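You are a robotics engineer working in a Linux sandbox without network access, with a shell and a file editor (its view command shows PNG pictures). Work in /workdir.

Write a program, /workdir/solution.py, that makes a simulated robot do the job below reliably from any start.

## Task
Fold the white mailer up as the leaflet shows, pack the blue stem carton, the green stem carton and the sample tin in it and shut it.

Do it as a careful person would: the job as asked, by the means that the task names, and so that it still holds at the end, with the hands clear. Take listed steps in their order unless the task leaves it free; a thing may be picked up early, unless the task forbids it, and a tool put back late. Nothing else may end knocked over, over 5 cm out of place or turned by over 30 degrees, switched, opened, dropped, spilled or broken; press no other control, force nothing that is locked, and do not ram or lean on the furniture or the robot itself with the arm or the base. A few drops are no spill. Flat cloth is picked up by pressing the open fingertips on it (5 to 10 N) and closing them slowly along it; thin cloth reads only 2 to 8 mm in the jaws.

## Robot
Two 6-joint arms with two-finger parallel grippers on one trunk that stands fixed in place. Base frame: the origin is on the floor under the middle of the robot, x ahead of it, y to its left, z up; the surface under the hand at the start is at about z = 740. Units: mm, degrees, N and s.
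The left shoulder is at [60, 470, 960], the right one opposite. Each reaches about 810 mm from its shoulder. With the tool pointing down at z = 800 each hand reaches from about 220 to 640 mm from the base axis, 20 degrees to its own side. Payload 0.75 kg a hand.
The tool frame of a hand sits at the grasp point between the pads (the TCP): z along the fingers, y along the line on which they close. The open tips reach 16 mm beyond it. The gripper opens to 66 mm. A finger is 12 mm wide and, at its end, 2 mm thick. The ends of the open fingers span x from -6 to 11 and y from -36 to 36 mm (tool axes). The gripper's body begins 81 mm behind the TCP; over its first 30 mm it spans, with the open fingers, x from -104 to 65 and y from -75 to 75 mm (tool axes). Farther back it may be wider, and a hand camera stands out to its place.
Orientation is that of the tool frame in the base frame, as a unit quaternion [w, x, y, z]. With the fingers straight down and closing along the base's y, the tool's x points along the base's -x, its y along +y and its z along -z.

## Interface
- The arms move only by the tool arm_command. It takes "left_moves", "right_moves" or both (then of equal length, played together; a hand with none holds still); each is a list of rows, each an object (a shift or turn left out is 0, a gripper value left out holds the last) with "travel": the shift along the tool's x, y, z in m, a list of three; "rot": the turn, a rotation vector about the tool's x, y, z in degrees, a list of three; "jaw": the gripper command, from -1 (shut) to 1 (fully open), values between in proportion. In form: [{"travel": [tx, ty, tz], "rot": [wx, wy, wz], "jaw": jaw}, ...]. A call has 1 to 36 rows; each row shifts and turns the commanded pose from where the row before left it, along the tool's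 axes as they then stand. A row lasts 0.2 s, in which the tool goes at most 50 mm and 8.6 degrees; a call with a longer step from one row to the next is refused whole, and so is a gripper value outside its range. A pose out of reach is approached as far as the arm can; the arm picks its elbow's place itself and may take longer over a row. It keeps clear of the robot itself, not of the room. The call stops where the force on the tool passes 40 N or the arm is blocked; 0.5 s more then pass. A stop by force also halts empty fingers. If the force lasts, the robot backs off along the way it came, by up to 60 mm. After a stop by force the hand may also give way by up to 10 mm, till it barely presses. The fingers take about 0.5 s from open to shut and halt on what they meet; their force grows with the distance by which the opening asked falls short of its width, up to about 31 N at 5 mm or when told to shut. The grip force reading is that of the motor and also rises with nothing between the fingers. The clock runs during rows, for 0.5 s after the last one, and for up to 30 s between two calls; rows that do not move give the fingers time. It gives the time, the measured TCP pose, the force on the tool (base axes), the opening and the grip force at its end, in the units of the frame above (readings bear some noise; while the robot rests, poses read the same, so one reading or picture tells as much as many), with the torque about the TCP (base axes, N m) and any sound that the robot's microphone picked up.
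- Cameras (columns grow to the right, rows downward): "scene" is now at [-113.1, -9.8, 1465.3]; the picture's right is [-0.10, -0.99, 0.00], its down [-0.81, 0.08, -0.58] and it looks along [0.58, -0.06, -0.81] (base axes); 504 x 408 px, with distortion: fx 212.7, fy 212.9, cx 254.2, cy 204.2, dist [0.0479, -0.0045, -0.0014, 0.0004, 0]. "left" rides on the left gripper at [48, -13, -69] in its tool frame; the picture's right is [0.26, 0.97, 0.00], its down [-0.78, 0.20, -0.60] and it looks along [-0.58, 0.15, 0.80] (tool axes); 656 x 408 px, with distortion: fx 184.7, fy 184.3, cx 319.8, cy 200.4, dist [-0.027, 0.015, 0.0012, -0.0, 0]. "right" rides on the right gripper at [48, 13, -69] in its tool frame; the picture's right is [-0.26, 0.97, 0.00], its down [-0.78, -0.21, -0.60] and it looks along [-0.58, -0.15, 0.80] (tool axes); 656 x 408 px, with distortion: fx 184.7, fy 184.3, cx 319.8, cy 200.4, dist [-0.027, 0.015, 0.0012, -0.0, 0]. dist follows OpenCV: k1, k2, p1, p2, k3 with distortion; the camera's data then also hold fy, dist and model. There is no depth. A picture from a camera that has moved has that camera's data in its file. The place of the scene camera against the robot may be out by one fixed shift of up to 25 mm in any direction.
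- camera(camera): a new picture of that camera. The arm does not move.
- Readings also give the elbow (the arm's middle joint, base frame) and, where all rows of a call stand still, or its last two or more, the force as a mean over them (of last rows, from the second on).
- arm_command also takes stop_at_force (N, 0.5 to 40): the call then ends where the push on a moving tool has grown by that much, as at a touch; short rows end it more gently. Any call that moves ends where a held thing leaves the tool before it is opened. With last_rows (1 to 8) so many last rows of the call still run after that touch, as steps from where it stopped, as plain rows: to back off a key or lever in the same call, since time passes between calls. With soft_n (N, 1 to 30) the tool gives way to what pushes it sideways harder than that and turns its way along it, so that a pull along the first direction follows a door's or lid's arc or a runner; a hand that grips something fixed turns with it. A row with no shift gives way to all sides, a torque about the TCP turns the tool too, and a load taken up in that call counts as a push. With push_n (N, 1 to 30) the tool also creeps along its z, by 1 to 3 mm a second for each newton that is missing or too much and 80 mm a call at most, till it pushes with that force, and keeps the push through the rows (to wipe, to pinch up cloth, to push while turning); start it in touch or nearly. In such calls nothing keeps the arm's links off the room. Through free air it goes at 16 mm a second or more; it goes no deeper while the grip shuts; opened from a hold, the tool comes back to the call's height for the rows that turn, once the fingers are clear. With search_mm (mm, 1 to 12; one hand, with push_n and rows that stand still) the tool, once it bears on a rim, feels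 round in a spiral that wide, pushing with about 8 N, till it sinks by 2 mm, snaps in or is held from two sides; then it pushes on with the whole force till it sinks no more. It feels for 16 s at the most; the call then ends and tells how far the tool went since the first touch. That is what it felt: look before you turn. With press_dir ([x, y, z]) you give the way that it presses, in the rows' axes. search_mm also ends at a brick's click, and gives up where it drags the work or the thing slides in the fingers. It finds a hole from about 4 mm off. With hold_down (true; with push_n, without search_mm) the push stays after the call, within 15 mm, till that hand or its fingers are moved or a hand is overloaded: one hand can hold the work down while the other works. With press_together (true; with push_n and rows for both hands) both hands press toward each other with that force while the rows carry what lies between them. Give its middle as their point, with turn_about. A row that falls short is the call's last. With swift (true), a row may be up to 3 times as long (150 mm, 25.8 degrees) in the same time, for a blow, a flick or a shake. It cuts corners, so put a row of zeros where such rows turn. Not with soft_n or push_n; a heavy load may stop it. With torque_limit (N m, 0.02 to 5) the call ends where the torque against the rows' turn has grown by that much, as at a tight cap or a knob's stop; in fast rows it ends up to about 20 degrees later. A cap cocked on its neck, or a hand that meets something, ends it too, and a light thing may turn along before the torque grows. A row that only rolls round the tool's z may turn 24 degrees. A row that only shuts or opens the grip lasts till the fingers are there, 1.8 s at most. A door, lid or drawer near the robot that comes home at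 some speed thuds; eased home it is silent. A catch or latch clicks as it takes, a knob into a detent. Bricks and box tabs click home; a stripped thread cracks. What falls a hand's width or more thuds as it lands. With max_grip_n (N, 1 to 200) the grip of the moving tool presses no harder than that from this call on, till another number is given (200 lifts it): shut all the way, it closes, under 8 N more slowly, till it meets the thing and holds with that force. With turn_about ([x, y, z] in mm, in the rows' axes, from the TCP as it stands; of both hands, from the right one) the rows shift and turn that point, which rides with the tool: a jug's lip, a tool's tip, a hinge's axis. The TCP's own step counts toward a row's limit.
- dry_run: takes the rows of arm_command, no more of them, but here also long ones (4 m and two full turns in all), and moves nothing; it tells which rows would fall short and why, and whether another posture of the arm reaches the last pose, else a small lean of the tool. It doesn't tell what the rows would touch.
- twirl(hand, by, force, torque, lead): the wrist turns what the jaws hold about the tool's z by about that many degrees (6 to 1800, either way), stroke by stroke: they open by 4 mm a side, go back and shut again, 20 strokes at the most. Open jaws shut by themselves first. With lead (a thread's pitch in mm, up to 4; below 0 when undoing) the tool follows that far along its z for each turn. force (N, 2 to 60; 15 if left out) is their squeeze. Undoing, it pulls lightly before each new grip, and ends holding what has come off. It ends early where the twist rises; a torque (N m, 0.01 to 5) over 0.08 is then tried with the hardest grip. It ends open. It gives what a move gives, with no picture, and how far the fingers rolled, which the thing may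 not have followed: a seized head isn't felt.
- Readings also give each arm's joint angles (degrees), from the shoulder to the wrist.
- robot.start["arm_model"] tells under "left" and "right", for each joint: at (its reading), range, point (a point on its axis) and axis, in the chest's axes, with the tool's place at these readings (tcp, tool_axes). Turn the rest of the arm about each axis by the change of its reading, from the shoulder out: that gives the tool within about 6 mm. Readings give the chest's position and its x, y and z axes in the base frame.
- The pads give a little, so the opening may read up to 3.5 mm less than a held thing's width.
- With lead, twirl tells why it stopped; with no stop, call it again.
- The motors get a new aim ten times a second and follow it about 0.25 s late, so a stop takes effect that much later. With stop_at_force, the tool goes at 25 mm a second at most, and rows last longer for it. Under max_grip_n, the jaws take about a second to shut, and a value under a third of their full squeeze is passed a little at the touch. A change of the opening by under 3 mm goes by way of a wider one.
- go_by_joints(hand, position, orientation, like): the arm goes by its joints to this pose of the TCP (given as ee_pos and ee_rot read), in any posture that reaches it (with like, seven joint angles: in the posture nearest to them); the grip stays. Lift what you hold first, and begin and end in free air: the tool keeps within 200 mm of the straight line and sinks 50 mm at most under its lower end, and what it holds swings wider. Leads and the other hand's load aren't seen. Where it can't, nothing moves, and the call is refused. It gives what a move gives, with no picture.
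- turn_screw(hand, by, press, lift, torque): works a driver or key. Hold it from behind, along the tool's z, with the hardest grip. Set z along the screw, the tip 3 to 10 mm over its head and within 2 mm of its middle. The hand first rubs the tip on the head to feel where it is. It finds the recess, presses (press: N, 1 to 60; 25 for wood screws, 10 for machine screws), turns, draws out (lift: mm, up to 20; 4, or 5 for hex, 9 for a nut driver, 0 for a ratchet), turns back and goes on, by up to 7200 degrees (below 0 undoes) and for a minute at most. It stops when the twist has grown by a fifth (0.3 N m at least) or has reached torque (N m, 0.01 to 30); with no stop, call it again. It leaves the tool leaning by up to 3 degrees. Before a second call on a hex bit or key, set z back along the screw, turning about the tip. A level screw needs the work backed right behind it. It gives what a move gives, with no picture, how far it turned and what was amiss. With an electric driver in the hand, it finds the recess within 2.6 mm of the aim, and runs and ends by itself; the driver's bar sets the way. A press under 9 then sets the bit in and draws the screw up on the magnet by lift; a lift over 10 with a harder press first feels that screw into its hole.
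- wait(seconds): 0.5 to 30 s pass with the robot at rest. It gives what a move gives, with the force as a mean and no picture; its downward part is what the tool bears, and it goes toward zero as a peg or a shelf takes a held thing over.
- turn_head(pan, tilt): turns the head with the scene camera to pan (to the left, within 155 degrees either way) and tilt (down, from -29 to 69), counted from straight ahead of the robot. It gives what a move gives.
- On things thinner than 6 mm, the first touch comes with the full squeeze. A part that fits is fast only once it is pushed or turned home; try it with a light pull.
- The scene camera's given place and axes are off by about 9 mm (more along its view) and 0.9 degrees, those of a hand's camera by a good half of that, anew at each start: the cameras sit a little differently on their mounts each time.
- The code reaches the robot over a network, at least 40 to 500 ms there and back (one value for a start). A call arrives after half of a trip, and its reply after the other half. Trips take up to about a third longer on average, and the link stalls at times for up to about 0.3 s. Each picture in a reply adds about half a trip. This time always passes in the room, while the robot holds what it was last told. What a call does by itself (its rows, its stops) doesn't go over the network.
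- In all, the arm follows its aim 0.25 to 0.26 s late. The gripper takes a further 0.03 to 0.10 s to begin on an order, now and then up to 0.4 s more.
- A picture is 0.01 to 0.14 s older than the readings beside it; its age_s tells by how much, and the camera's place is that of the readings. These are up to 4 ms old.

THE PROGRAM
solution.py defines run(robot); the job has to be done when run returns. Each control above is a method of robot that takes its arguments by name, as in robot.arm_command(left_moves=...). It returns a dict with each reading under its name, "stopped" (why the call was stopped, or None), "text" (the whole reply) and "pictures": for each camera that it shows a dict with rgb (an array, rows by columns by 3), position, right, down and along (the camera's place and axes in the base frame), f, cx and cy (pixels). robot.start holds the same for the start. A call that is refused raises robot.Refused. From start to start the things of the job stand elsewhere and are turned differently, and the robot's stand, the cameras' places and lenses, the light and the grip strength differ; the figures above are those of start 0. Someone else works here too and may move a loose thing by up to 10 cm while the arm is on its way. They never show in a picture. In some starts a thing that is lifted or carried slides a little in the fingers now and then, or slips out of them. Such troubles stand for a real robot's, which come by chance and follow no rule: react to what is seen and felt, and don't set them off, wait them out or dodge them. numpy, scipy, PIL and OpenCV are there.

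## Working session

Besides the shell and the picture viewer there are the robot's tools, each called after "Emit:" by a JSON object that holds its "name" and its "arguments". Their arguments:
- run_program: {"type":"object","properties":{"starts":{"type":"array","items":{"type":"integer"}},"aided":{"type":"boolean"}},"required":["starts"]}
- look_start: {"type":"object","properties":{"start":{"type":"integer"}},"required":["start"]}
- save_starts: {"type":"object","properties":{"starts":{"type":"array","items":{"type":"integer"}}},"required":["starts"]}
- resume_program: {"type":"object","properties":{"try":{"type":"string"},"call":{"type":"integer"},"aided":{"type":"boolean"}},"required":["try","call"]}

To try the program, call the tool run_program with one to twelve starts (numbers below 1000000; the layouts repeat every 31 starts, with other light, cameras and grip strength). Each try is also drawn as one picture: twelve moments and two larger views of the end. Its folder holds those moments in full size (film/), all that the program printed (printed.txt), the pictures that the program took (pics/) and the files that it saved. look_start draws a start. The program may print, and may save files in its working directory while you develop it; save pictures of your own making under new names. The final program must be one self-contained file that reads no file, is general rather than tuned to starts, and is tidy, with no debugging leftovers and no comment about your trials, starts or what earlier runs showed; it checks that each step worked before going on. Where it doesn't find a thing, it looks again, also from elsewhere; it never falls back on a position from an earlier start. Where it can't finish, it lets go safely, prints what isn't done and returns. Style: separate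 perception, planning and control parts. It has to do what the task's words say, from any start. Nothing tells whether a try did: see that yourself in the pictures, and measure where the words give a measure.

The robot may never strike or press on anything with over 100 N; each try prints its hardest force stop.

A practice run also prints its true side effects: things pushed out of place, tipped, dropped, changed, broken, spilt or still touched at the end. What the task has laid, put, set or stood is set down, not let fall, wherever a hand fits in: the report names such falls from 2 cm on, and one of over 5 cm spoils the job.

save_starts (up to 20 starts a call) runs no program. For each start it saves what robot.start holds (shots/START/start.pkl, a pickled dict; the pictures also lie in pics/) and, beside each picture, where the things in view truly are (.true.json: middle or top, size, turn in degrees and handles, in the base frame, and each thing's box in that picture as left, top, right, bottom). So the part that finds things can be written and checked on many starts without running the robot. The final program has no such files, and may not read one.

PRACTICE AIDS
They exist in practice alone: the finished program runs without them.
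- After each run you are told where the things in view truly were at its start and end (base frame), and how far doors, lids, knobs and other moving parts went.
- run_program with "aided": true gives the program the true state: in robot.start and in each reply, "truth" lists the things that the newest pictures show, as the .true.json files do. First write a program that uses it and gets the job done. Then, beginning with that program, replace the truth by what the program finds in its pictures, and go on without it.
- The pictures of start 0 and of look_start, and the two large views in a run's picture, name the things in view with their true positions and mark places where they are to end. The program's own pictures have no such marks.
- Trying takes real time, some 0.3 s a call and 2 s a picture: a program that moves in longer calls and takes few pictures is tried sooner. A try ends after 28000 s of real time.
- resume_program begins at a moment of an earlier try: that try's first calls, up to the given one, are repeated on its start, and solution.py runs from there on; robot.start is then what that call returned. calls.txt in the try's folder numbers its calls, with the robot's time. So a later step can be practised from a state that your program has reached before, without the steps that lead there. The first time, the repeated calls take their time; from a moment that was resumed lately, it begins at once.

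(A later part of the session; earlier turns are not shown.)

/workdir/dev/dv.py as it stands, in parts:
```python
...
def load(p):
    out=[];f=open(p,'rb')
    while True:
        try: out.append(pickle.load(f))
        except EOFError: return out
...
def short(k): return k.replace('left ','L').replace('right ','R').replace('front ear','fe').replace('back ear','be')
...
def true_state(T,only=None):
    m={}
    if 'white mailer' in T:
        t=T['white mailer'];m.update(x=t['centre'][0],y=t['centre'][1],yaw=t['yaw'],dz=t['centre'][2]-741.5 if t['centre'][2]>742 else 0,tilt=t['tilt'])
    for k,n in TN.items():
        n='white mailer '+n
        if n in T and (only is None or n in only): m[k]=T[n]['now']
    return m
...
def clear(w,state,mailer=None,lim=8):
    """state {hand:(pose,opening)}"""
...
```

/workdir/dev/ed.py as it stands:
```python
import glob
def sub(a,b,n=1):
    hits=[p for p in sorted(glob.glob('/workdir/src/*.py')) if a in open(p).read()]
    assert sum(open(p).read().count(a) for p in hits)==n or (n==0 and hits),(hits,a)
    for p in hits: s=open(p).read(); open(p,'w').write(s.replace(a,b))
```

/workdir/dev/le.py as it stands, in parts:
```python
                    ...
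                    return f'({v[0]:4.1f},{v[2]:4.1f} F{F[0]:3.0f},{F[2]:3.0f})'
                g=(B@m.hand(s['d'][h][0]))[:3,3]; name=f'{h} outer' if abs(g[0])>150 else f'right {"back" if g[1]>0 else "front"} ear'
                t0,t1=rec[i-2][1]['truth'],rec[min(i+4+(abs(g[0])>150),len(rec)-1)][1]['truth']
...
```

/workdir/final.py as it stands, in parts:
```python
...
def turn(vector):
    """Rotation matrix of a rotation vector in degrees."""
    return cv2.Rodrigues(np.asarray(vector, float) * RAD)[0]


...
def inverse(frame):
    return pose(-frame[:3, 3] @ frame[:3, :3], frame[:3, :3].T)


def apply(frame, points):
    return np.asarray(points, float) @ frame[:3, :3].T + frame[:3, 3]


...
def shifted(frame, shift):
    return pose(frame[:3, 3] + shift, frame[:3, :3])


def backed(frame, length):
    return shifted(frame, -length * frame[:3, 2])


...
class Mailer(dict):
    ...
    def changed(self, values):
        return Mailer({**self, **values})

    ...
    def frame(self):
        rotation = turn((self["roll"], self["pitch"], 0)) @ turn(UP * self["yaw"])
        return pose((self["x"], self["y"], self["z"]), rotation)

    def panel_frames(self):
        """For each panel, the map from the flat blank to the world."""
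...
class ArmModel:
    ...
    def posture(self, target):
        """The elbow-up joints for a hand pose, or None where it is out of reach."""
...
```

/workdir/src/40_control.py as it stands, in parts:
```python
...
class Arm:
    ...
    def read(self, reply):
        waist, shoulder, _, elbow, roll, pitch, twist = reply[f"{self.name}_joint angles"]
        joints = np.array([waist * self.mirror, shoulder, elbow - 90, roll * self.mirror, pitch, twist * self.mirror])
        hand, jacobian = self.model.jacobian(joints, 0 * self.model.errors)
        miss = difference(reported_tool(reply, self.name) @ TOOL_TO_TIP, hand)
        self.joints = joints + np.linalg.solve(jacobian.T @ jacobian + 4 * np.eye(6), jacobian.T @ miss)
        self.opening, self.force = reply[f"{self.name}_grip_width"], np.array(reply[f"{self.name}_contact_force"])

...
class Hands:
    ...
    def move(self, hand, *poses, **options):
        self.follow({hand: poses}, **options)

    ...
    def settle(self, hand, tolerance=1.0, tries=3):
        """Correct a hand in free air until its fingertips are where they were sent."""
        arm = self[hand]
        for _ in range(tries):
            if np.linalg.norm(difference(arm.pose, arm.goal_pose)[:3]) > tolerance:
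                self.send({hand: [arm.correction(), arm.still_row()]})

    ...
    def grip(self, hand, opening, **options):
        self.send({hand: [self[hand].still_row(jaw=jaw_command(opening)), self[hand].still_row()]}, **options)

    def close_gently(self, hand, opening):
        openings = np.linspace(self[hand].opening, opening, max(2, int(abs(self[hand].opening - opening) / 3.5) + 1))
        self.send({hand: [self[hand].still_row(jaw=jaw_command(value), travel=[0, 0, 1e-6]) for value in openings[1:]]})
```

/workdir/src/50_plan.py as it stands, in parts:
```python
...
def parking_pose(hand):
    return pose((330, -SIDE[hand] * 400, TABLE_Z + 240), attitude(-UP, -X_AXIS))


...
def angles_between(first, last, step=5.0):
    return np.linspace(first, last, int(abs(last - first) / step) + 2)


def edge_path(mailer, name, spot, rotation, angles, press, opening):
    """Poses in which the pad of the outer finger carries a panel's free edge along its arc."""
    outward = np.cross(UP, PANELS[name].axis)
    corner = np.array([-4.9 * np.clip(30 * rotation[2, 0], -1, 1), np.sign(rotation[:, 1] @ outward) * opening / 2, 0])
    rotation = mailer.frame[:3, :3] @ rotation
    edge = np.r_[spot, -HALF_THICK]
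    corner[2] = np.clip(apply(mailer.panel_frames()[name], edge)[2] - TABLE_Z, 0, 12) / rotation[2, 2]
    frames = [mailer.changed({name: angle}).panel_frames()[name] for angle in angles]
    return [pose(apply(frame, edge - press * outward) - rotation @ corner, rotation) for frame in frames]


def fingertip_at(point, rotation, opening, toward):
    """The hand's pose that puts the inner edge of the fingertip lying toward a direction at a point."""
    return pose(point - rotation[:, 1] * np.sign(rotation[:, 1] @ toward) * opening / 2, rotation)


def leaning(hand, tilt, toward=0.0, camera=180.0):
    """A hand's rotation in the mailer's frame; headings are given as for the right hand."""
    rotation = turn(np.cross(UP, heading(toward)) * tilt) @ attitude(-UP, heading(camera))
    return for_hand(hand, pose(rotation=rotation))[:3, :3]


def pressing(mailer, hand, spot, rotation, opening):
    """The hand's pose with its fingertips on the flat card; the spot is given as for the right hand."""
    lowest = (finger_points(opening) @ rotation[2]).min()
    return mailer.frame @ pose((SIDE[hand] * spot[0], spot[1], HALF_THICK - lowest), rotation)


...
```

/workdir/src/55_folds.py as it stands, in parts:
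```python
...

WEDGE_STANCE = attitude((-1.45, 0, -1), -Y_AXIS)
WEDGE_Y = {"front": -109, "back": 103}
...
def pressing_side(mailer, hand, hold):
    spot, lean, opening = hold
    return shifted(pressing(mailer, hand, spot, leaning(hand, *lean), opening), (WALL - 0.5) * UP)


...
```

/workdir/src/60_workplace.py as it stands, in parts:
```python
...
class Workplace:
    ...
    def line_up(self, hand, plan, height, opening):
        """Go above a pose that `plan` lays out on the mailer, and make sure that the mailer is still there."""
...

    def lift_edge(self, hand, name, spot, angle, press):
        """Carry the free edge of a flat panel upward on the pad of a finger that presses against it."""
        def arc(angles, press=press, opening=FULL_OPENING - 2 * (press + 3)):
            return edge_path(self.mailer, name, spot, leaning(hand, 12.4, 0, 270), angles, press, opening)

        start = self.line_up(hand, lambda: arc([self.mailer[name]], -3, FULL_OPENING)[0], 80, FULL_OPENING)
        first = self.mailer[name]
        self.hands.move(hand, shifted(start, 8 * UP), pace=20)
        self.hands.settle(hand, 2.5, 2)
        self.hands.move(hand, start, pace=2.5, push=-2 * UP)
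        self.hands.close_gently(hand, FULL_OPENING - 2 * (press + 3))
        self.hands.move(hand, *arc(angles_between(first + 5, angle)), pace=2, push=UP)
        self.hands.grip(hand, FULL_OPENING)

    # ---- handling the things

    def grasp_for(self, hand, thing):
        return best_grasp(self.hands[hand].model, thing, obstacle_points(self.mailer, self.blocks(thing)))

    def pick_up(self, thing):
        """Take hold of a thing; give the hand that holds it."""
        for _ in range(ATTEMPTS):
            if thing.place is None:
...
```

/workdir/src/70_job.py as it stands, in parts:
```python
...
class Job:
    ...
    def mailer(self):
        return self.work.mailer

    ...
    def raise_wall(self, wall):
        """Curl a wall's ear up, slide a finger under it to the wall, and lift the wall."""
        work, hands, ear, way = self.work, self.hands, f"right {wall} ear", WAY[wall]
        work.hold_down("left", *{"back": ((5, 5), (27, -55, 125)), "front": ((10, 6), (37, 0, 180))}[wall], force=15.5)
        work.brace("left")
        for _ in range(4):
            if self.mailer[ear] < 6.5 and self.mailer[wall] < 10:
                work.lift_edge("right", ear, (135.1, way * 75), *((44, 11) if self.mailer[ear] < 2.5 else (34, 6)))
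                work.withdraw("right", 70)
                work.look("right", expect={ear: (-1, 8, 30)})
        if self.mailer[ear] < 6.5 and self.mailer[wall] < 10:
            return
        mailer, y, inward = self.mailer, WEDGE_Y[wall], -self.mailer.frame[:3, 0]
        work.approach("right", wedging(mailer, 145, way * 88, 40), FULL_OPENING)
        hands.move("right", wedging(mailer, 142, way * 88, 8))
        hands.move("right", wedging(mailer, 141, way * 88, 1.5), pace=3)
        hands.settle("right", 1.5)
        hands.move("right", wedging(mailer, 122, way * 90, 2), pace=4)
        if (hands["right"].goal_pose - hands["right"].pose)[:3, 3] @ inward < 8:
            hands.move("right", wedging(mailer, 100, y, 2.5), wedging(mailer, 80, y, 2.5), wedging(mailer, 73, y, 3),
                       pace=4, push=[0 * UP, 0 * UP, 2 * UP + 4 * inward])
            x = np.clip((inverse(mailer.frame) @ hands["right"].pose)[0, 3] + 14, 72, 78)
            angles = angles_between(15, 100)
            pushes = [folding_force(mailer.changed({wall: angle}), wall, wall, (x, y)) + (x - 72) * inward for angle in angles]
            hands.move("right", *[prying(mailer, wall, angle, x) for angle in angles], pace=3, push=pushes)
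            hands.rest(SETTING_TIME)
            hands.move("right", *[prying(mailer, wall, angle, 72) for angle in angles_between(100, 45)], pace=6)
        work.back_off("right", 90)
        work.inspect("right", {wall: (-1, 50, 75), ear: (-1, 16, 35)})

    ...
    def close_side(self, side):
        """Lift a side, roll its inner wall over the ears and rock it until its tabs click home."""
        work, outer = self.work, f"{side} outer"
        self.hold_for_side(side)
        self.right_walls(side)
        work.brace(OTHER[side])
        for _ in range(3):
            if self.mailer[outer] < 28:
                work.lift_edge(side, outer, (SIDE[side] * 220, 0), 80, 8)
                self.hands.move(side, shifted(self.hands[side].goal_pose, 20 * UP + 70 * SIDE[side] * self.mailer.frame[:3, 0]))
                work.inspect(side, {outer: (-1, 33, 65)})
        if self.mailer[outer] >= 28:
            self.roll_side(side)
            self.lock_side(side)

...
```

```bash
cd /workdir/dev && python3 - <<'E'
from ed import sub
import re
s=open('/workdir/src/50_plan.py').read()
a=s.index('def edge_path'); b=s.index('def fingertip_at')
open('/workdir/src/50_plan.py','w').write(s[:a]+s[b:])
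sub('''WEDGE_STANCE = attitude''','''def at_edge(mailer, name, angle, press, opening, twist=8.0, roll=0.0):
    """The hand's pose with the pad of its outer finger against the free edge of an ear or a side."""
    hand, part = name.split()[:2]
    spot, way = ((220, 0), 1) if part == "outer" else ((135.1, WAY[part] * 75), -1)
    edge, outward = np.r_[spot, -HALF_THICK] * (SIDE[hand], 1, 1), SIDE[hand] * X_AXIS
    rotation = turn(X_AXIS * way * roll) @ turn(SIDE[hand] * UP * way * twist) @ leaning(hand, 6, 0, 270)
    depth = np.clip(apply(mailer.panel_frames()[name], edge)[2] - TABLE_Z, 0, 12)
    point = apply(mailer.changed({name: angle}).panel_frames()[name], edge - press * outward)
    return backed(fingertip_at(point, mailer.frame[:3, :3] @ rotation, opening, mailer.frame[:3, :3] @ outward), -depth)


def edge_path(mailer, name, last, press, opening):
    """Poses that carry a free edge up.

    The fingertip catches the edge by one corner only.  Just off the table it rocks,
    so that its other corner steps down past the edge and takes it over.
    """
    low = mailer[name] + (9 if "ear" in name else 4)
    states = [(low, 8, 0), (low, 8, 16), (low, -8, 16), (low + 5, -8, 8)]
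    states += [(angle, -4, 0) for angle in angles_between(low + 15, last)]
    return [at_edge(mailer, name, angle, press, opening, twist, roll) for angle, twist, roll in states]


WEDGE_STANCE = attitude''')
s=open('/workdir/src/60_workplace.py').read()
a=s.index('    def lift_edge'); b=s.index('    # ---- handling the things')
open('/workdir/src/60_workplace.py','w').write(s[:a]+'''    def lift_edge(self, hand, name, angle, press):
        """Carry the free edge of a flat panel upward on the pad of a finger that presses against it."""
        start = self.line_up(hand, lambda: at_edge(self.mailer, name, self.mailer[name], -3, FULL_OPENING), 80, FULL_OPENING)
        opening = FULL_OPENING - 2 * (press + 3)
        self.hands.move(hand, shifted(start, 8 * UP), pace=20)
        self.hands.settle(hand, 2.5, 2)
        self.hands.move(hand, start, pace=2.5, push=-2 * UP)
        self.hands.close_gently(hand, opening)
        self.hands.move(hand, *edge_path(self.mailer, name, angle, press, opening), pace=2, push=UP)
        self.hands.grip(hand, FULL_OPENING)

'''+s[b:])
sub('''work.lift_edge("right", ear, (135.1, way * 75), *((44, 11) if self.mailer[ear] < 2.5 else (34, 6)))''','''work.lift_edge("right", ear, 38, 8)''')
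sub('''expect={ear: (-1, 8, 30)}''','''expect={ear: (-1, 15, 30)}''')
sub('''work.lift_edge(side, outer, (SIDE[side] * 220, 0), 80, 8)''','''work.lift_edge(side, outer, 80, 7)''')
E
cd ..; sed -n '/^# 235/,/^# 400/p' runs/068_start112/out.txt | cut -c1-170 | head -70
```

```text
# 235 lock the right side wall t563 real928
  RECENTRE 235 {x 395.1, y -4.1, yaw -84.6}
243 look 0.90 @394,-3,-84.6 err -4,1,-1
250 look 0.90 @386,-11,-89.9 err -4,1,0
254 look 0.82 @386,-11,-89.8 err -4,1,0
269 look 0.89 @387,-11,-89.3 err -4,1,-0 front 91 back 93
272 look 0.87 @388,-11,-89.1 err -3,1,-0
283 look 0.81 @389,-12,-88.6 err -3,1,0 Router -0
285 look 0.92 @389,-12,-88.6 err -3,1,0
296 look 0.68 @392,-11,-86.6 err -4,1,0 back 91?(TRUE 79) Rwing -0?(TRUE 6) Router 34 Rtop -0(TRUE 7)
319 look 0.73 @393,-11,-86.4 err -3,1,-0 back 91?(TRUE 82) Rwing -0?(TRUE 6) Router 51 Rtop 52(TRUE 45) Rinner 59(TRUE 65)
# 319 lock the right side wall t776 real1277
STOP 339 stopped in row 4 (right hand): the force on the tool passed its limit at 40 N (the readings are
Trouble while trying to lock the right side wall: a hand met more force than it may
  at ['do:63', 'close_side:272', 'lock_side:300', 'withdraw:126', 'move:209', 'follow:206', 'play:183', 'send:135']
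352 look 0.91 @391,-1,-87.8 err -1,1,0 Rwing -0(TRUE 6) Rtop 52?(TRUE 12) Rinner 59?(TRUE 72)
357 look 0.77 @387,-0,-88.3 err -5,2,-0 Rbe 90?(TRUE 87) Rwing -0?(TRUE 6) Rtop 51(TRUE 12) Rinner 59?(TRUE 72)
360 look 0.81 @388,-1,-88.1 err -4,1,-0 Rbe 90?(TRUE 87) Rwing -0?(TRUE 6) Rtop 51(TRUE 12) Rinner 24(TRUE 72)
# 360 lock the right side wall t856 real1400
364 look 0.68 @389,-0,-87.7 err -3,2,0 Rwing -0?(TRUE 6) Rtop 51?(TRUE 12) Rinner 24?(TRUE 72)
STOP 372 stopped in row 7 (right hand): the force on the tool passed its limit at 40 N (the readings are
Trouble while trying to lock the right side wall: a hand met more force than it may
  at ['do:63', 'close_side:271', 'roll_side:288', 'move:209', 'follow:206', 'play:183', 'send:135']
384 look 0.89 @390,0,-87.9 err -2,2,0 Rfe 90?(TRUE 93) Rwing -0?(TRUE 7) Rtop 51?(TRUE 18) Rinner 24?(TRUE 72)
389 look 0.81 @388,-1,-88.0 err -4,1,0 Rwing -0?(TRUE 7) Rtop 52(TRUE 18) Rinner 25(TRUE 72)
392 look 0.87 @388,-1,-88.0 err -4,1,0 Rwing 6 Rtop 52(TRUE 18) Rinner 25(TRUE 72)
# 392 lock the right side wall t943 real1507
# 392 EXC StepFailed('3 attempts were not enough') ['dv.py:77', '70_job.py:69']
```

```bash
cd /workdir/dev && cat > t41.py <<'E'
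from dv import *
import pickle
job=pickle.load(open(f'/workdir/runs/068_start112/ck_235.pkl','rb'))[0]; w=job.work
w.mailer=w.mailer.changed(dict(HOME,back=94))
print(dict(w.mailer))
for h in HANDS:
  w.hands[OTHER[h]].joints=w.hands[OTHER[h]].model.posture(parking_pose(OTHER[h]))
  name=f'{h} outer'
  for T in edge_path(w.mailer,name,80,7,46):
    print(h,(inverse(w.mailer.frame)@T)[:3,3].round(),w.hands[h].model.posture(T).round(),clear(w,{h:(T,46)},lim=20))
E
python3 t41.py | cut -c1-200; cat where.py; cat ../src/10_card.py | sed -n 1,80p
```

```text
{'x': 383.0, 'y': -10.0, 'z': np.float64(741.4999863713801), 'roll': np.float64(1.8643406392732668e-06), 'pitch': np.float64(9.948786433829378e-06), 'yaw': -91.0, 'front': np.float64(74.07691596513578
left [-190.   -3.    9.] [-40.  33.  12.  -6.  41. -27.] 
left [-190.   -4.    8.] [-46.  29.  23.  17.  23. -50.] 
left [-190.    2.   10.] [-45.  29.  23.  20.  22. -70.] 
left [-189.    3.   21.] [-43.  29.  18.   4.  32. -53.] l.rail-Lwing 16
left [-184.    2.   41.] [-40.  30.  10.  -4.  45. -41.] l.r--Lwing 17; l.rail-Lwing 8
left [-180.    2.   51.] [-41.  29.   9.  -4.  47. -42.] l.r--Lwing 16; l.rail-Lwing 7
left [-176.    2.   60.] [-41.  28.   8.  -4.  48. -43.] l.r--Lwing 16; l.rail-Lwing 12
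left [-171.    2.   69.] [-42.  28.   7.  -4.  50. -43.] l.r--Lwing 16; l.rail-Lwing 17
left [-165.    2.   78.] [-42.  28.   6.  -4.  52. -44.] l.r--Lwing 16
left [-159.    2.   85.] [-43.  28.   4.  -3.  53. -45.] l.r--Lwing 16
left [-151.    2.   93.] [-44.  28.   2.  -3.  55. -46.] l.r--Lwing 16; l.rail-tuck 14
left [-144.    2.   99.] [-44.  28.   0.  -3.  56. -47.] l.r--lid 20; l.r--Lwing 15; l.rail-tuck 7
left [-136.    2.  106.] [-45.  28.  -2.  -3.  58. -48.] l.r--lid 15; l.r--tuck 18; l.r--Lwing 15; l.rail-tuck 2
left [-127.    2.  111.] [-46.  29.  -4.  -3.  60. -49.] l.r--lid 15; l.r--tuck 12; l.r--Lwing 16; l.rail-tuck 1
left [-118.    2.  116.] [-47.  30.  -6.  -3.  61. -50.] l.r--lid 14; l.r--tuck 10; l.r--Lwing 16; l.rail-tuck 1
left [-108.    2.  120.] [-47.  31.  -8.  -3.  62. -51.] l.r--lid 15; l.r--tuck 10; l.r--Lwing 17; l.rail-tuck 0
left [-99.   2. 123.] [-48.  32. -11.  -2.  64. -52.] l.r--lid 14; l.r--tuck 9; l.r--Lwing 18; l.rail-tuck 1; l.mount-tuck 13
left [-89.   2. 125.] [-49.  33. -14.  -2.  65. -53.] l.r--lid 14; l.r--tuck 9; l.r--Lwing 18; l.rail-tuck 2; l.mount-tuck 8
right [190.  -3.  10.] [39. 31. 17.  4. 38. 26.] 
right [190.  -4.   9.] [ 45.  27.  28. -22.  20.  53.] 
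right [190.   2.  10.] [ 45.  27.  28. -26.  19.  72.] r.f--Rinner 2
right [189.   3.  21.] [42. 27. 22. -7. 29. 53.] r.rail-Rwing 17
right [184.   2.  42.] [40. 27. 15.  2. 42. 40.] r.r+-Rwing 17; r.rail-Rwing 8
right [180.   2.  51.] [40. 27. 14.  2. 44. 41.] r.r+-Rwing 17; r.rail-Rwing 8
right [176.   2.  60.] [41. 26. 13.  1. 46. 41.] r.r+-Rwing 17; r.rail-Rwing 12
right [171.   2.  69.] [41. 25. 12.  1. 47. 42.] r.r+-Rwing 17; r.rail-Rwing 17
right [165.   2.  78.] [42. 25. 11.  1. 49. 43.] r.r+-Rwing 16
right [158.   2.  85.] [42. 25.  9.  1. 51. 44.] r.r+-Rwing 16
right [151.   2.  93.] [43. 25.  8.  1. 52. 45.] r.r+-Rwing 16; r.rail-tuck 14
right [144.   2. 100.] [44. 25.  6.  1. 54. 46.] r.r+-lid 20; r.r+-Rwing 15; r.rail-tuck 7
right [135.   2. 106.] [45. 25.  4.  0. 55. 47.] r.r+-lid 15; r.r+-tuck 18; r.r+-Rwing 15; r.rail-tuck 2
right [127.   2. 111.] [45. 26.  2.  0. 57. 48.] r.r+-lid 14; r.r+-tuck 12; r.r+-Rwing 16; r.rail-tuck 1
right [118.   2. 116.] [46. 27. -1.  0. 58. 48.] r.r+-lid 14; r.r+-tuck 10; r.r+-Rwing 17; r.rail-tuck 1
right [108.   2. 120.] [47. 28. -3. -0. 59. 49.] r.r+-lid 14; r.r+-tuck 10; r.r+-Rwing 17; r.rail-tuck 0
right [ 99.   2. 123.] [48. 29. -5. -0. 61. 50.] r.r+-lid 15; r.r+-tuck 9; r.r+-Rwing 18; r.rail-tuck 1; r.mount-tuck 13
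right [ 89.   2. 125.] [49. 30. -8. -0. 62. 51.] r.r+-lid 14; r.r+-tuck 9; r.r+-Rwing 19; r.rail-tuck 2; r.mount-tuck 8
"""where.py RUN hand a b names...: tip in the true mailer frame per call"""
from dv import *
run,h,a,b=sys.argv[1:5]; L=load(glob.glob(f'/workdir/runs/{run}*/log.pkl')[0]); off=np.array([-.6,3.5,.6]) if 'OFF' not in os.environ else np.array(eval(os.environ['OFF']))
m=[k['arms'][h][0] for n,k,r in L if n=='note' and k['name']=='view'][-1]; last=None
for n,k,r in L:
    if n not in('note','start'): last=(n,k,r)
    elif n=='note' and k['name']=='servo' and int(a)<=k['n']<=int(b) and last:
        t=k['truth']; B=inverse(Mailer({'x':t['x']+off[0],'y':t['y']+off[1],'yaw':t['yaw']+off[2]}).frame); g,aim,_,j,push,op=k['d'][h]
        print(k['n'],''.join(x[0] for x in last[1] if x.endswith('moves')) or last[0][:4],'tip',(B@m.hand(j))[:3,3].round(1),'goal',(B@m.hand(g))[:3,3].round(),'F',(B[:3,:3]@last[2][h+'_contact_force']).round(),op,'@',t['x'],t['y'],t['yaw'],t['tilt'],*[t.get(x) for x in sys.argv[5:]])
# ======================================================================
# Models: the mailer
# ======================================================================
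# The mailer's frame lies in the middle of its floor: x to the right, y toward
# the lid, z up.  Outlines and creases are given on the flat blank.

HALF_THICK = 1.5
FLOOR_X, FLOOR_Y, WALL = 88.3, 54.0, 63.0
EAR_X, INNER_X, LID_X = 84.8, 81.6, 77.0
LID_LENGTH, TUCK_LENGTH, INNER_LENGTH = 105.3, 57.0, 61.8
CREASE_STRENGTH = 1.8  # N mm of torque for each mm of a crease
SETTING_TIME = 4.0  # seconds for which a fold is held to take
SIDE = {"left": -1, "right": 1}


class Panel:
    """A rigid panel that turns about its crease with its parent; 90 is folded."""

    def __init__(self, parent, pivot, axis, outline):
        self.parent = parent
        self.pivot, self.axis = np.r_[pivot, 0.0], np.r_[axis, 0.0]
        outline = np.array(outline, float)
        anticlockwise = cv2.contourArea(outline.astype(np.float32), True) > 0
        self.outline = outline if anticlockwise else outline[::-1]
        hull = cv2.convexHull(self.outline.astype(np.float32))[:, 0].astype(float)
        self.normals = unit(np.roll(hull, -1, 0) - hull)[:, ::-1] * (1, -1)
        self.offsets = (self.normals * hull).sum(1)

    def outside_by(self, points):
        return (points[..., :2] @ self.normals.T - self.offsets).max(-1)


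def build_panels():
    def both_halves(half):
        return half + [(-x, y) for x, y in reversed(half)]

    lid_y = FLOOR_Y + WALL
    tuck_y = lid_y + LID_LENGTH
    panels = {
        "floor": Panel(None, (0, 0), (0, 0), both_halves([(FLOOR_X, -FLOOR_Y), (FLOOR_X, FLOOR_Y)])),
        "front": Panel("floor", (0, -FLOOR_Y), (-1, 0), both_halves(
            [(3.5, -107), (8.5, -111), (10.5, -117), (EAR_X, -117), (EAR_X, -FLOOR_Y)])),
        "back": Panel("floor", (0, FLOOR_Y), (1, 0), both_halves([(EAR_X, FLOOR_Y), (EAR_X, lid_y)])),
        "lid": Panel("back", (0, lid_y), (1, 0), both_halves([(LID_X, lid_y), (LID_X, tuck_y)])),
        "tuck": Panel("lid", (0, tuck_y), (1, 0), both_halves(
            [(73, tuck_y), (72.3, 262), (65.6, 273.6), (55, 279.2)])),
    }
    ear = [(EAR_X, 57.2), (131, 57.2), (135.1, 61), (135.1, 99.2), (110, 113.7), (EAR_X, 115.3)]
    wing = [(LID_X, 119), (88, 121.7), (100, 127.9), (111, 137.1), (122, 150.3), (131.2, 164),
            (131.2, 196.8), (LID_X, 215.4)]
    strips = [("outer", "floor", FLOOR_X, 55.6, 151.5, 55.6), ("top", "outer", 151.5, 51.8, 158.2, 51.6),
              ("inner", "top", 158.2, 51.6, 220.0, 48.7)]
    for side, sign in SIDE.items():
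        axis = (0, -sign)
        for wall, way in (("front", -1), ("back", 1)):
            panels[f"{side} {wall} ear"] = Panel(wall, (sign * EAR_X, 0), axis, np.multiply(ear, (sign, way)))
        panels[f"{side} wing"] = Panel("lid", (sign * LID_X, 0), axis, np.multiply(wing, (sign, 1)))
        for name, parent, x0, y0, x1, y1 in strips:
            outline = np.multiply([(x0, -y0), (x1, -y1), (x1, y1), (x0, y0)], (sign, 1))
            parent = parent if parent == "floor" else f"{side} {parent}"
            panels[f"{side} {name}"] = Panel(parent, (sign * x0, 0), axis, outline)
    return panels


PANELS = build_panels()
SLOTS = [np.array([(-2.3, -11.2), (-2.3, 11.2), (2.3, 11.2), (2.3, -11.2)]) + (x, y)
         for x in (-81.9, 81.9) for y in (-28.4, 28.4)]
PLACE = ("x", "y", "z", "roll", "pitch", "yaw")
CREASES = tuple(PANELS)[1:]
FREEDOMS = PLACE + CREASES


class Mailer(dict):
    """Where the mailer lies and how far each of its creases is folded."""

    def __init__(self, values=()):
        super().__init__(dict.fromkeys(FREEDOMS, 0.0), z=TABLE_Z + HALF_THICK)
        self.update(values)

    def changed(self, values):
```

```bash
cd /workdir/dev && cat > t42.py <<'E'
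from dv import *
import sys
L=load(f'/workdir/runs/{sys.argv[1]}/log.pkl'); a,b=int(sys.argv[2]),int(sys.argv[3]); h=sys.argv[4]
for n,k,r in L:
    if r and n!='start' and a<=k['n']<=b and r.get('truth'):
        t=true_state({t['name']:t for t in r['truth']})
        print(k['n'],n,len(k.get(h+'_moves',[])),r.get(h+'_ee_pos'),{short(x):t[x] for x in t if x in('back','front','lid','yaw') or h in x})
E
python3 t42.py 068_start112 268 320 right | cut -c1-220
```

```text
268 camera 0 None {'yaw': -89.0, 'front': 90.3, 'back': 92.5, 'lid': 1.4, 'Rwing': 0.1, 'Rtop': -0.1, 'Rinner': 0.1}
269 camera 0 None {'yaw': -89.0, 'front': 90.3, 'back': 92.5, 'lid': 1.4, 'Rwing': 0.1, 'Rtop': -0.1, 'Rinner': 0.1}
270 arm_command 0 [384.6, -210.0, 857.2] {'yaw': -89.0, 'front': 90.3, 'back': 92.5, 'lid': 1.4, 'Rwing': 0.1, 'Rtop': -0.1, 'Rinner': 0.1}
271 arm_command 26 [398.2, -199.8, 842.2] {'yaw': -89.0, 'front': 90.3, 'back': 92.5, 'Rwing': 0.1, 'Router': 0.0, 'Rtop': -0.1, 'Rinner': 0.1}
272 camera 0 None {'yaw': -89.0, 'front': 90.3, 'back': 92.5, 'Rwing': 0.1, 'Router': 0.0, 'Rtop': -0.1, 'Rinner': 0.1}
273 arm_command 4 [401.0, -199.4, 769.9] {'yaw': -89.0, 'front': 90.3, 'back': 92.5, 'Rfe': 92.7, 'Rbe': 86.6, 'Router': 0.0, 'Rtop': -0.1, 'Rinner': 0.1}
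274 arm_command 4 [398.9, -201.4, 760.3] {'yaw': -89.0, 'front': 90.3, 'back': 92.5, 'Rfe': 92.7, 'Rbe': 86.6, 'Router': 0.0, 'Rtop': -0.1, 'Rinner': 0.1}
275 arm_command 6 [399.7, -208.0, 757.8] {'yaw': -89.0, 'front': 90.3, 'back': 92.5, 'Rbe': 86.6, 'Router': 0.1, 'Rtop': -0.1, 'Rinner': -0.1}
276 arm_command 36 [398.5, -185.2, 818.9] {'yaw': -89.0, 'front': 90.3, 'back': 92.5, 'Rbe': 86.6, 'Rwing': 0.1, 'Router': 0.8, 'Rtop': -0.5, 'Rinner': -0.4}
277 arm_command 36 [397.2, -143.7, 864.7] {'yaw': -89.0, 'front': 90.3, 'back': 92.5, 'Rfe': 92.7, 'Rbe': 86.6, 'Rwing': 0.1, 'Router': 0.8}
278 arm_command 29 [396.3, -98.5, 882.3] {'yaw': -89.0, 'front': 90.3, 'back': 92.5, 'lid': 1.4, 'Rfe': 92.7, 'Rbe': 86.6, 'Rwing': 0.1}
279 arm_command 2 [396.7, -97.1, 882.5] {'yaw': -89.0, 'front': 90.3, 'back': 92.5, 'lid': 1.4, 'Rfe': 92.7, 'Rbe': 86.6, 'Rwing': 0.1}
280 arm_command 7 [395.8, -169.3, 899.2] {'yaw': -89.0, 'front': 90.3, 'back': 92.5, 'lid': 1.4, 'Rfe': 92.7, 'Rwing': 0.1}
281 arm_command 2 [395.5, -169.8, 899.2] {'yaw': -89.0, 'front': 90.3, 'back': 92.5, 'lid': 1.4, 'Rfe': 92.7, 'Rwing': 0.1}
282 camera 0 None {'yaw': -89.0, 'front': 90.3, 'back': 92.5, 'lid': 1.4, 'Rfe': 92.7, 'Rwing': 0.1}
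283 camera 0 None {'yaw': -89.0, 'front': 90.3, 'back': 92.5, 'lid': 1.4, 'Rfe': 92.7, 'Rwing': 0.1}
284 arm_command 5 [398.4, -201.7, 840.6] {'yaw': -89.0, 'front': 90.3, 'back': 92.5, 'Rwing': 0.1, 'Router': 0.8, 'Rtop': -0.5, 'Rinner': -0.4}
285 camera 0 None {'yaw': -89.0, 'front': 90.3, 'back': 92.5, 'Rwing': 0.1, 'Router': 0.8, 'Rtop': -0.5, 'Rinner': -0.4}
286 arm_command 4 [398.7, -201.8, 771.9] {'yaw': -89.0, 'front': 90.3, 'back': 92.5, 'Rfe': 92.7, 'Rbe': 86.6, 'Router': 0.8, 'Rtop': -0.5, 'Rinner': -0.4}
287 arm_command 4 [397.6, -202.9, 760.5] {'yaw': -89.0, 'front': 90.3, 'back': 92.5, 'Rfe': 92.7, 'Rbe': 86.6, 'Router': 0.8, 'Rtop': -0.5, 'Rinner': -0.4}
288 arm_command 6 [398.6, -208.6, 758.3] {'yaw': -89.0, 'front': 90.3, 'back': 92.5, 'Rfe': 92.7, 'Rbe': 86.6, 'Router': 0.8, 'Rtop': -0.5, 'Rinner': -0.5}
289 arm_command 36 [401.5, -185.6, 821.8] {'yaw': -88.0, 'front': 90.3, 'back': 92.3, 'Rbe': 86.6, 'Rwing': 0.1, 'Router': 15.3, 'Rtop': 18.8, 'Rinner': 14.3}
290 arm_command 36 [398.4, -139.1, 867.0] {'yaw': -88.0, 'front': 90.2, 'back': 91.8, 'Rbe': 87.8, 'Rwing': 0.1, 'Router': 48.8, 'Rtop': 16.9, 'Rinner': 8.9}
291 arm_command 23 [397.7, -101.3, 880.1] {'yaw': -87.0, 'front': 90.2, 'back': 79.1, 'Rbe': 86.7, 'Rwing': 6.5, 'Router': 68.1, 'Rtop': 15.5, 'Rinner': 7.7}
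292 arm_command 2 [396.8, -100.1, 880.0] {'yaw': -87.0, 'front': 90.2, 'back': 79.1, 'Rfe': 92.6, 'Rwing': 6.5, 'Router': 65.6, 'Rtop': 13.4, 'Rinner': 5.9}
293 arm_command 7 [397.6, -169.2, 897.9] {'yaw': -87.0, 'front': 90.2, 'back': 79.1, 'Rwing': 6.5, 'Rtop': 7.2, 'Rinner': 0.8}
294 arm_command 2 [397.3, -169.7, 897.9] {'yaw': -87.0, 'front': 90.2, 'back': 79.1, 'Rwing': 6.5, 'Rtop': 7.2, 'Rinner': 0.8}
295 camera 0 None {'yaw': -87.0, 'front': 90.2, 'back': 79.1, 'Rwing': 6.5, 'Rtop': 7.2, 'Rinner': 0.8}
296 camera 0 None {'yaw': -87.0, 'front': 90.2, 'back': 79.1, 'Rwing': 6.5, 'Rtop': 7.2, 'Rinner': 0.8}
297 arm_command 30 [383.4, -246.5, 858.9] {'yaw': -87.0, 'front': 90.2, 'back': 79.1, 'Rfe': 92.6, 'Rtop': 7.2, 'Rinner': 0.8}
298 arm_command 6 [382.6, -246.7, 790.9] {'yaw': -87.0, 'front': 90.2, 'back': 79.1, 'Router': 30.9, 'Rtop': 7.2, 'Rinner': 0.8}
299 arm_command 32 [389.1, -123.7, 857.9] {'yaw': -86.0, 'front': 90.2, 'back': 79.1, 'Rfe': 92.6, 'Rbe': 88.8, 'Rwing': 6.5, 'Router': 87.2, 'Rtop': 13.0, 'Rinner': 5.4}
300 arm_command 36 [381.9, -76.7, 783.2] {'yaw': -86.0, 'front': 90.2, 'back': 81.2, 'Rfe': 92.8, 'Rbe': 90.3, 'Router': 88.6, 'Rtop': 78.3, 'Rinner': 61.0}
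301 arm_command 2 [383.2, -77.2, 780.0] {'yaw': -86.0, 'front': 90.2, 'back': 82.0, 'Rfe': 93.0, 'Rbe': 94.3, 'Router': 90.5, 'Rtop': 80.5, 'Rinner': 65.6}
302 arm_command 7 [382.5, -79.6, 759.8] {'yaw': -86.0, 'front': 90.1, 'back': 82.4, 'Rfe': 90.6, 'Rbe': 89.2, 'Router': 88.7, 'Rtop': 81.3, 'Rinner': 78.0}
303 arm_command 6 [385.0, -89.1, 758.8] {'yaw': -86.0, 'front': 90.1, 'back': 82.4, 'Rfe': 89.5, 'Rbe': 89.5, 'Router': 90.0, 'Rtop': 70.6, 'Rinner': 109.5}
304 arm_command 2 [384.9, -89.0, 758.8] {'yaw': -86.0, 'front': 90.1, 'back': 82.4, 'Rfe': 89.5, 'Rbe': 89.5, 'Router': 90.0, 'Rtop': 70.7, 'Rinner': 109.4}
305 arm_command 2 [386.1, -87.2, 760.6] {'yaw': -86.0, 'front': 90.1, 'back': 82.4, 'Rfe': 89.8, 'Rbe': 89.9, 'Router': 90.3, 'Rtop': 71.4, 'Rinner': 108.7}
306 arm_command 2 [384.7, -88.7, 759.8] {'yaw': -86.0, 'front': 90.1, 'back': 82.4, 'Rfe': 89.5, 'Rbe': 89.5, 'Router': 89.9, 'Rtop': 71.0, 'Rinner': 109.1}
307 arm_command 2 [385.1, -87.0, 761.8] {'yaw': -86.0, 'front': 90.1, 'back': 82.4, 'Rfe': 89.8, 'Rbe': 89.9, 'Router': 90.3, 'Rtop': 72.3, 'Rinner': 107.8}
308 arm_command 2 [383.9, -89.3, 760.1] {'yaw': -86.0, 'front': 90.0, 'back': 82.4, 'Rfe': 89.5, 'Rbe': 89.5, 'Router': 89.9, 'Rtop': 72.0, 'Rinner': 108.2}
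309 arm_command 3 [385.5, -87.0, 760.7] {'yaw': -86.0, 'front': 90.0, 'back': 82.4, 'Rfe': 89.8, 'Rbe': 89.9, 'Router': 90.3, 'Rtop': 73.1, 'Rinner': 107.1}
310 arm_command 3 [383.5, -89.8, 760.2] {'yaw': -86.0, 'front': 90.0, 'back': 82.4, 'Rfe': 89.5, 'Rbe': 89.5, 'Router': 90.0, 'Rtop': 69.3, 'Rinner': 110.8}
311 arm_command 3 [385.8, -86.9, 761.6] {'yaw': -86.0, 'front': 90.0, 'back': 82.4, 'Rfe': 89.9, 'Rbe': 90.0, 'Router': 90.4, 'Rtop': 73.2, 'Rinner': 107.0}
312 arm_command 3 [383.9, -90.0, 759.4] {'yaw': -86.0, 'front': 90.0, 'back': 82.4, 'Rfe': 89.5, 'Rbe': 89.5, 'Router': 90.0, 'Rtop': 69.3, 'Rinner': 110.7}
313 arm_command 2 [384.7, -88.8, 760.3] {'yaw': -86.0, 'front': 90.0, 'back': 82.4, 'Rfe': 89.5, 'Rbe': 89.5, 'Router': 90.0, 'Rtop': 70.7, 'Rinner': 109.4}
314 arm_command 6 [383.9, -86.7, 760.8] {'yaw': -86.0, 'front': 90.0, 'back': 82.4, 'Rfe': 89.5, 'Rbe': 89.5, 'Router': 89.9, 'Rtop': 69.4, 'Rinner': 109.1}
315 arm_command 3 [384.0, -84.3, 771.9] {'yaw': -86.0, 'front': 90.0, 'back': 82.4, 'Rfe': 89.5, 'Rbe': 89.5, 'Router': 89.9, 'Rtop': 69.4, 'Rinner': 109.1}
316 arm_command 4 [384.0, -86.1, 865.8] {'yaw': -86.0, 'front': 90.0, 'back': 82.4, 'Rfe': 89.5, 'Rwing': 6.5, 'Router': 89.9, 'Rtop': 69.4, 'Rinner': 109.0}
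317 arm_command 2 [384.5, -85.2, 867.8] {'yaw': -86.0, 'front': 90.0, 'back': 82.4, 'Rfe': 89.4, 'Rwing': 6.5, 'Router': 51.6, 'Rtop': 44.6, 'Rinner': 65.1}
318 camera 0 None {'yaw': -86.0, 'front': 90.0, 'back': 82.4, 'Rfe': 89.4, 'Rwing': 6.5, 'Router': 51.6, 'Rtop': 44.6, 'Rinner': 65.1}
319 camera 0 None {'yaw': -86.0, 'front': 90.0, 'back': 82.4, 'Rfe': 89.4, 'Rwing': 6.5, 'Router': 51.6, 'Rtop': 44.6, 'Rinner': 65.1}
320 arm_command 0 [384.8, -84.7, 869.4] {'yaw': -86.0, 'front': 90.0, 'back': 82.4, 'Rfe': 89.4, 'Rbe': 86.5, 'Rwing': 6.5, 'Rtop': 44.6, 'Rinner': 65.0}
```

```bash
cd /workdir/dev && python3 - <<'E'
from ed import sub
sub('''    states = [(low, 8, 0), (low, 8, 16), (low, -8, 16), (low + 5, -8, 8)]
    states += [(angle, -4, 0) for angle in angles_between(low + 15, last)]
''','''    states = [(low, 8, 0), (low, 8, 16), (low, -8, 16)] + [(angle, -3, 10) for angle in angles_between(low + 7, last)]
''')
sub("((220, 0), 1) if part","((220, -4), 1) if part")
E
cat > t41.py <<'E'
from dv import *
import pickle
job=pickle.load(open(f'/workdir/runs/068_start112/ck_235.pkl','rb'))[0]; w=job.work
for yaw,x in ((-91,383),(-85,370),(-97,395)):
 w.mailer=w.mailer.changed(dict(HOME,back=94,front=90,yaw=yaw,x=x))
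 for h in HANDS:
  o=OTHER[h]
  hold=(pressing(w.mailer,o,(52,-12),leaning(o,26,-15,90),30),30) if h=='right' else (pressing_side(w.mailer,o,ON_SIDE_WALL),48)
  w.hands[o].joints=w.hands[o].model.posture(hold[0])
  name=f'{h} outer'
  for T in [edge_path(w.mailer,name,80,7,46)[i] for i in (1,2,4,10,13,-1)]:
    print(yaw,h,(inverse(w.mailer.frame)@T)[:3,3].round(),w.hands[h].model.posture(T).round(),clear(w,{h:(T,46)},lim=20))
E
python3 t41.py | cut -c1-200; grep -n "WORKABLE\|^NEAR\|^EXACT" ../src/5*.py ../src/0*.py
```

```text
-91 left [-190.   -8.    8.] [-46.  29.  24.  17.  22. -51.] l.r--Lfe 16
-91 left [-190.   -2.   10.] [-46.  28.  24.  21.  21. -70.] 
-91 left [-186.   -3.   35.] [-44.  27.  19.   6.  32. -51.] 
-91 left [-154.   -3.   90.] [-47.  23.  11.   6.  43. -53.] 
-91 left [-129.   -3.  110.] [-50.  24.   5.   6.  48. -56.] 
-91 left [-89.  -3. 125.] [-53.  28.  -5.   7.  55. -59.] l.mount-tuck 12
-91 right [190.  -8.   9.] [ 46.  27.  28. -23.  20.  53.] 
-91 right [190.  -2.  10.] [ 45.  27.  28. -27.  19.  73.] 
-91 right [186.  -3.  35.] [ 44.  24.  24. -10.  29.  51.] 
-91 right [154.  -3.  90.] [47. 21. 16. -9. 41. 53.] 
-91 right [129.  -3. 110.] [ 49.  21.  10. -10.  46.  55.] 
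-91 right [ 89.  -3. 125.] [ 53.  25.   1. -10.  52.  58.] r.mount-tuck 12
-85 left [-190.   -8.    8.] [-51.  26.  28.  24.  22. -68.] l.r--Lfe 16
-85 left [-190.   -2.   10.] [-51.  26.  28.  28.  22. -88.] 
-85 left [-186.   -3.   35.] [-48.  24.  24.  10.  30. -64.] 
-85 left [-154.   -3.   90.] [-51.  20.  16.   9.  42. -65.] 
-85 left [-129.   -3.  110.] [-53.  22.   9.   9.  48. -66.] 
-85 left [-89.  -3. 125.] [-56.  26.  -1.   9.  54. -69.] l.mount-tuck 12
-85 right [190.  -8.   9.] [ 44.  27.  27. -17.  19.  41.] 
-85 right [190.  -2.  10.] [ 44.  27.  28. -21.  18.  60.] 
-85 right [186.  -3.  35.] [42. 25. 22. -7. 30. 41.] 
-85 right [154.  -3.  90.] [46. 21. 16. -7. 41. 45.] 
-85 right [129.  -3. 110.] [49. 21. 10. -8. 46. 48.] 
-85 right [ 89.  -3. 125.] [52. 25.  2. -8. 51. 51.] r.mount-tuck 12
-97 left [-190.   -8.    8.] [-42.  31.  18.  10.  24. -35.] l.r--Lfe 16
-97 left [-190.   -2.   10.] [-42.  31.  18.  13.  23. -53.] 
-97 left [-186.   -3.   35.] [-41.  30.  13.   3.  35. -39.] 
-97 left [-154.   -3.   90.] [-44.  26.   6.   3.  45. -42.] 
-97 left [-129.   -3.  110.] [-47.  27.   0.   4.  50. -45.] 
-97 left [-89.  -3. 125.] [-50.  30.  -9.   5.  56. -49.] l.mount-tuck 12
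-97 right [190.  -8.   9.] [ 48.  27.  28. -27.  21.  65.] 
-97 right [190.  -2.  10.] [ 47.  26.  29. -31.  21.  85.] 
-97 right [186.  -3.  35.] [ 45.  24.  24. -13.  30.  61.] 
-97 right [154.  -3.  90.] [ 48.  20.  16. -11.  41.  62.] 
-97 right [129.  -3. 110.] [ 50.  22.  10. -11.  47.  63.] 
-97 right [ 89.  -3. 125.] [ 53.  26.  -1. -11.  53.  65.] r.mount-tuck 12
../src/57_table.py:6:EXACT, NEAR, WORKABLE = (6, 1.5), (10, 2.5), (22, 5)  # shifts and turns by which the mailer may be off it
```

```bash
cd /workdir/dev && OFF=-3,1,0 python3 where.py 068_start112 right 320 340 back "right outer" "right top" "right inner" "right back ear" | cut -c1-200; python3 t42.py 068_start51 366 386 left | cut -c1-200;  sed -n '/^# 3[0-9][0-9] lock the left/,$p' ../runs/068_start51/out.txt | cut -c1-170 | head -30
```

```text
320 l tip [ 80.1 -11.5 112.7] goal [ 84.  -9. 108.] F [-5.  4. -4.] 66.1 @ 396.0 -12.0 -86.0 0 82.4 51.6 44.6 65.0 86.5
321 r tip [112.2 -19.9 134.6] goal [113. -16. 137.] F [-10.  11.  -4.] 66.1 @ 396.0 -12.0 -86.0 0 82.4 51.6 44.6 65.0 86.5
322 r tip [111.2 -17.3  67.3] goal [113. -16.  67.] F [-1.  0.  6.] 66.1 @ 396.0 -12.0 -86.0 0 82.4 51.6 44.6 65.0 86.5
323 r tip [ 67.1 -15.6  38.5] goal [ 67. -13.  39.] F [ 11. -10.   3.] 66.1 @ 400.0 -10.0 -84.0 0 82.4 74.1 45.9 65.1 86.8
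324 r tip [ 67.3 -14.6  34.2] goal [ 75. -14.  25.] F [  9. -10.  14.] 56.3 @ 400.0 -10.0 -84.0 0 83.5 80.0 -6.4 121.1 98.3
325 r tip [ 66.1 -13.5  31.6] goal [ 77. -15.   6.] F [  5. -10.  32.] 56.0 @ 400.0 -10.0 -84.0 0 84.7 81.2 -7.0 122.9 98.9
326 r tip [ 69.1 -12.5  26.4] goal [ 86. -15.   6.] F [ 6. -9. 18.] 53.4 @ 400.0 -10.0 -84.0 0 85.7 78.2 -1.0 120.2 88.9
327 r tip [ 69.1 -12.6  26.2] goal [ 86. -15.   6.] F [ 4. -8. 18.] 53.1 @ 400.0 -10.0 -84.0 0 85.8 78.2 -1.0 120.4 88.1
328 r tip [ 73.9 -12.7  21.2] goal [ 86. -15.   6.] F [ 9. -8. 16.] 54.5 @ 400.0 -10.0 -84.0 0 86.0 78.6 3.6 116.6 89.9
329 r tip [ 67.6 -13.5  18.2] goal [ 84. -13.   6.] F [-22.  13.  -0.] 51.3 @ 398.0 -13.0 -84.0 0 86.1 78.3 -0.9 120.3 87.8
330 r tip [ 71.5 -13.3  13.8] goal [ 84. -12.   6.] F [ 6. -7.  7.] 52.2 @ 397.0 -13.0 -84.0 0 86.8 81.8 2.3 118.1 96.8
331 r tip [ 69.9 -13.   15.5] goal [ 84. -12.   6.] F [-19.  10.  -0.] 51.3 @ 397.0 -13.0 -84.0 0 87.0 76.8 -0.1 118.6 87.8
332 r tip [ 70.8 -13.   11.6] goal [ 83. -12.   6.] F [ 5. -7.  7.] 51.9 @ 397.0 -14.0 -84.0 0 88.8 82.6 3.3 116.1 105.3
333 r tip [ 70.7 -12.8  15.2] goal [ 83. -12.   6.] F [-17.  10.   1.] 51.6 @ 397.0 -14.0 -84.0 0 88.4 73.5 1.0 116.5 87.8
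334 r tip [ 75.3 -14.    9.3] goal [ 83. -12.   6.] F [ 8. -7.  6.] 52.5 @ 397.0 -14.0 -84.0 0 91.0 79.3 7.8 110.3 113.5
335 r tip [ 76.8 -12.9  12.2] goal [ 83. -12.   6.] F [-10.   6.   1.] 52.5 @ 397.0 -14.0 -84.0 0 90.3 67.0 7.2 110.2 87.9
336 r tip [ 78.4 -12.5   9.6] goal [ 83. -12.   6.] F [ 13. -11.   9.] 52.5 @ 397.0 -14.0 -84.0 0 90.4 70.8 7.4 109.9 88.2
337 r tip [ 78.5 -12.5   9.4] goal [ 83. -12.   6.] F [ 6. -7.  9.] 52.5 @ 397.0 -14.0 -84.0 0 90.4 70.8 9.8 107.6 88.2
338 r tip [ 78.  -13.6  12.9] goal [ 83. -12.  16.] F [-6.  7. -6.] 52.5 @ 397.0 -14.0 -84.0 1 90.4 70.1 9.7 107.0 88.2
339 r tip [ 76.  -15.1  58.1] goal [ 77.  -2. 108.] F [-5.  3.  1.] 52.5 @ 392.0 -20.0 -87.0 15 92.5 57.8 8.9 107.8 88.5
340 go_b tip [ 75.7 -15.9  58. ] goal [ 76. -16.  58.] F [-4.  3.  1.] 52.5 @ 393.0 -20.0 -87.0 15 92.5 58.1 8.7 107.8 88.4
366 camera 0 None {'yaw': -86.0, 'front': 90.8, 'back': 89.1, 'Lfe': -21.5, 'Lbe': -28.0, 'Lwing': 0.1, 'Louter': 0.6, 'Ltop': 0.0, 'Linner': 0.0}
367 camera 0 None {'yaw': -86.0, 'front': 90.8, 'back': 89.1, 'Lfe': -21.5, 'Lbe': -28.0, 'Lwing': 0.1, 'Louter': 0.6, 'Ltop': 0.0, 'Linner': 0.0}
368 arm_command 0 [369.3, 58.4, 762.1] {'yaw': -86.0, 'front': 90.8, 'back': 89.1, 'lid': 1.3, 'Lfe': -21.5, 'Lbe': -28.0, 'Lwing': 0.1, 'Louter': 0.6, 'Ltop': 0.0, 'Linner': 0.0}
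369 arm_command 0 [369.3, 58.3, 762.1] {'yaw': -86.0, 'front': 90.8, 'back': 89.1, 'Lfe': -21.4, 'Lbe': -28.0, 'Lwing': 0.1, 'Louter': 0.6, 'Ltop': 0.0, 'Linner': 0.0}
370 arm_command 0 [369.3, 58.3, 762.1] {'yaw': -86.0, 'front': 90.8, 'back': 88.3, 'Lfe': -21.4, 'Lbe': -28.0, 'Louter': 0.6, 'Ltop': 0.0}
371 arm_command 0 [369.2, 58.2, 762.1] {'yaw': -86.0, 'front': 90.8, 'back': 88.3, 'Lfe': -21.4, 'Lbe': -28.0, 'Louter': 0.6, 'Ltop': 0.0}
372 arm_command 0 [369.2, 58.2, 762.1] {'yaw': -86.0, 'front': 90.8, 'back': 88.3, 'Lfe': -21.4, 'Lbe': -28.0, 'Louter': 0.6, 'Ltop': 0.0}
373 arm_command 0 [369.2, 58.2, 762.1] {'yaw': -86.0, 'front': 90.8, 'back': 88.3, 'Lfe': -21.4, 'Lbe': -28.0, 'Louter': 0.6, 'Ltop': 0.0}
374 arm_command 0 [369.1, 58.0, 762.1] {'yaw': -86.0, 'front': 90.8, 'back': 88.0, 'Lfe': -21.4, 'Lbe': -28.0, 'Louter': 0.6, 'Ltop': 0.0}
375 arm_command 0 [369.1, 58.0, 762.1] {'yaw': -86.0, 'front': 90.8, 'back': 88.0, 'Lfe': -21.4, 'Lbe': -28.0, 'Louter': 0.6, 'Ltop': 0.0}
376 arm_command 0 [369.1, 58.0, 762.1] {'yaw': -86.0, 'front': 90.8, 'back': 88.0, 'Lfe': -21.4, 'Lbe': -28.0, 'Louter': 0.6, 'Ltop': 0.0}
377 arm_command 0 [369.1, 58.0, 762.1] {'yaw': -86.0, 'front': 90.7, 'back': 88.0, 'Lfe': -21.4, 'Lbe': -28.0, 'Louter': 0.5, 'Ltop': 0.0}
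378 arm_command 0 [369.0, 57.9, 762.1] {'yaw': -86.0, 'front': 90.7, 'back': 88.0, 'Lfe': -21.4, 'Lbe': -28.0, 'Louter': 1.0, 'Ltop': 0.0}
379 arm_command 0 [369.0, 57.9, 762.1] {'yaw': -86.0, 'front': 90.7, 'back': 88.0, 'Lfe': -21.4, 'Lbe': -28.0, 'Louter': 0.8, 'Ltop': 0.0}
380 arm_command 0 [369.0, 57.9, 762.1] {'yaw': -86.0, 'front': 90.7, 'back': 88.0, 'Lfe': -21.4, 'Lbe': -28.0, 'Louter': 0.8, 'Ltop': 0.0}
381 arm_command 0 [369.0, 57.9, 762.1] {'yaw': -86.0, 'front': 90.7, 'back': 88.0, 'Lfe': -21.4, 'Lbe': -28.0, 'Louter': 0.8, 'Ltop': 0.0}
382 arm_command 0 [368.9, 57.6, 762.3] {'yaw': -86.0, 'front': 90.7, 'back': 88.0, 'Lfe': -21.4, 'Lbe': -28.0, 'Louter': 0.8, 'Ltop': 0.0}
383 arm_command 0 [368.9, 57.6, 762.3] {'yaw': -86.0, 'front': 90.7, 'back': 88.0, 'Lfe': -21.4, 'Lbe': -28.0, 'Louter': 0.8, 'Ltop': 0.0}
384 camera 0 None {'yaw': -86.0, 'front': 90.7, 'back': 88.0, 'Lfe': -21.4, 'Lbe': -28.0, 'Louter': 0.8, 'Ltop': 0.0}
385 camera 0 None {'yaw': -86.0, 'front': 90.7, 'back': 88.0, 'Lfe': -21.4, 'Lbe': -28.0, 'Louter': 0.8, 'Ltop': 0.0}
386 arm_command 1 [368.9, 57.6, 762.3] {'yaw': -86.0, 'front': 90.7, 'back': 88.0, 'Lfe': -21.4, 'Lbe': -28.0, 'Louter': 0.8, 'Ltop': 0.0}
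```

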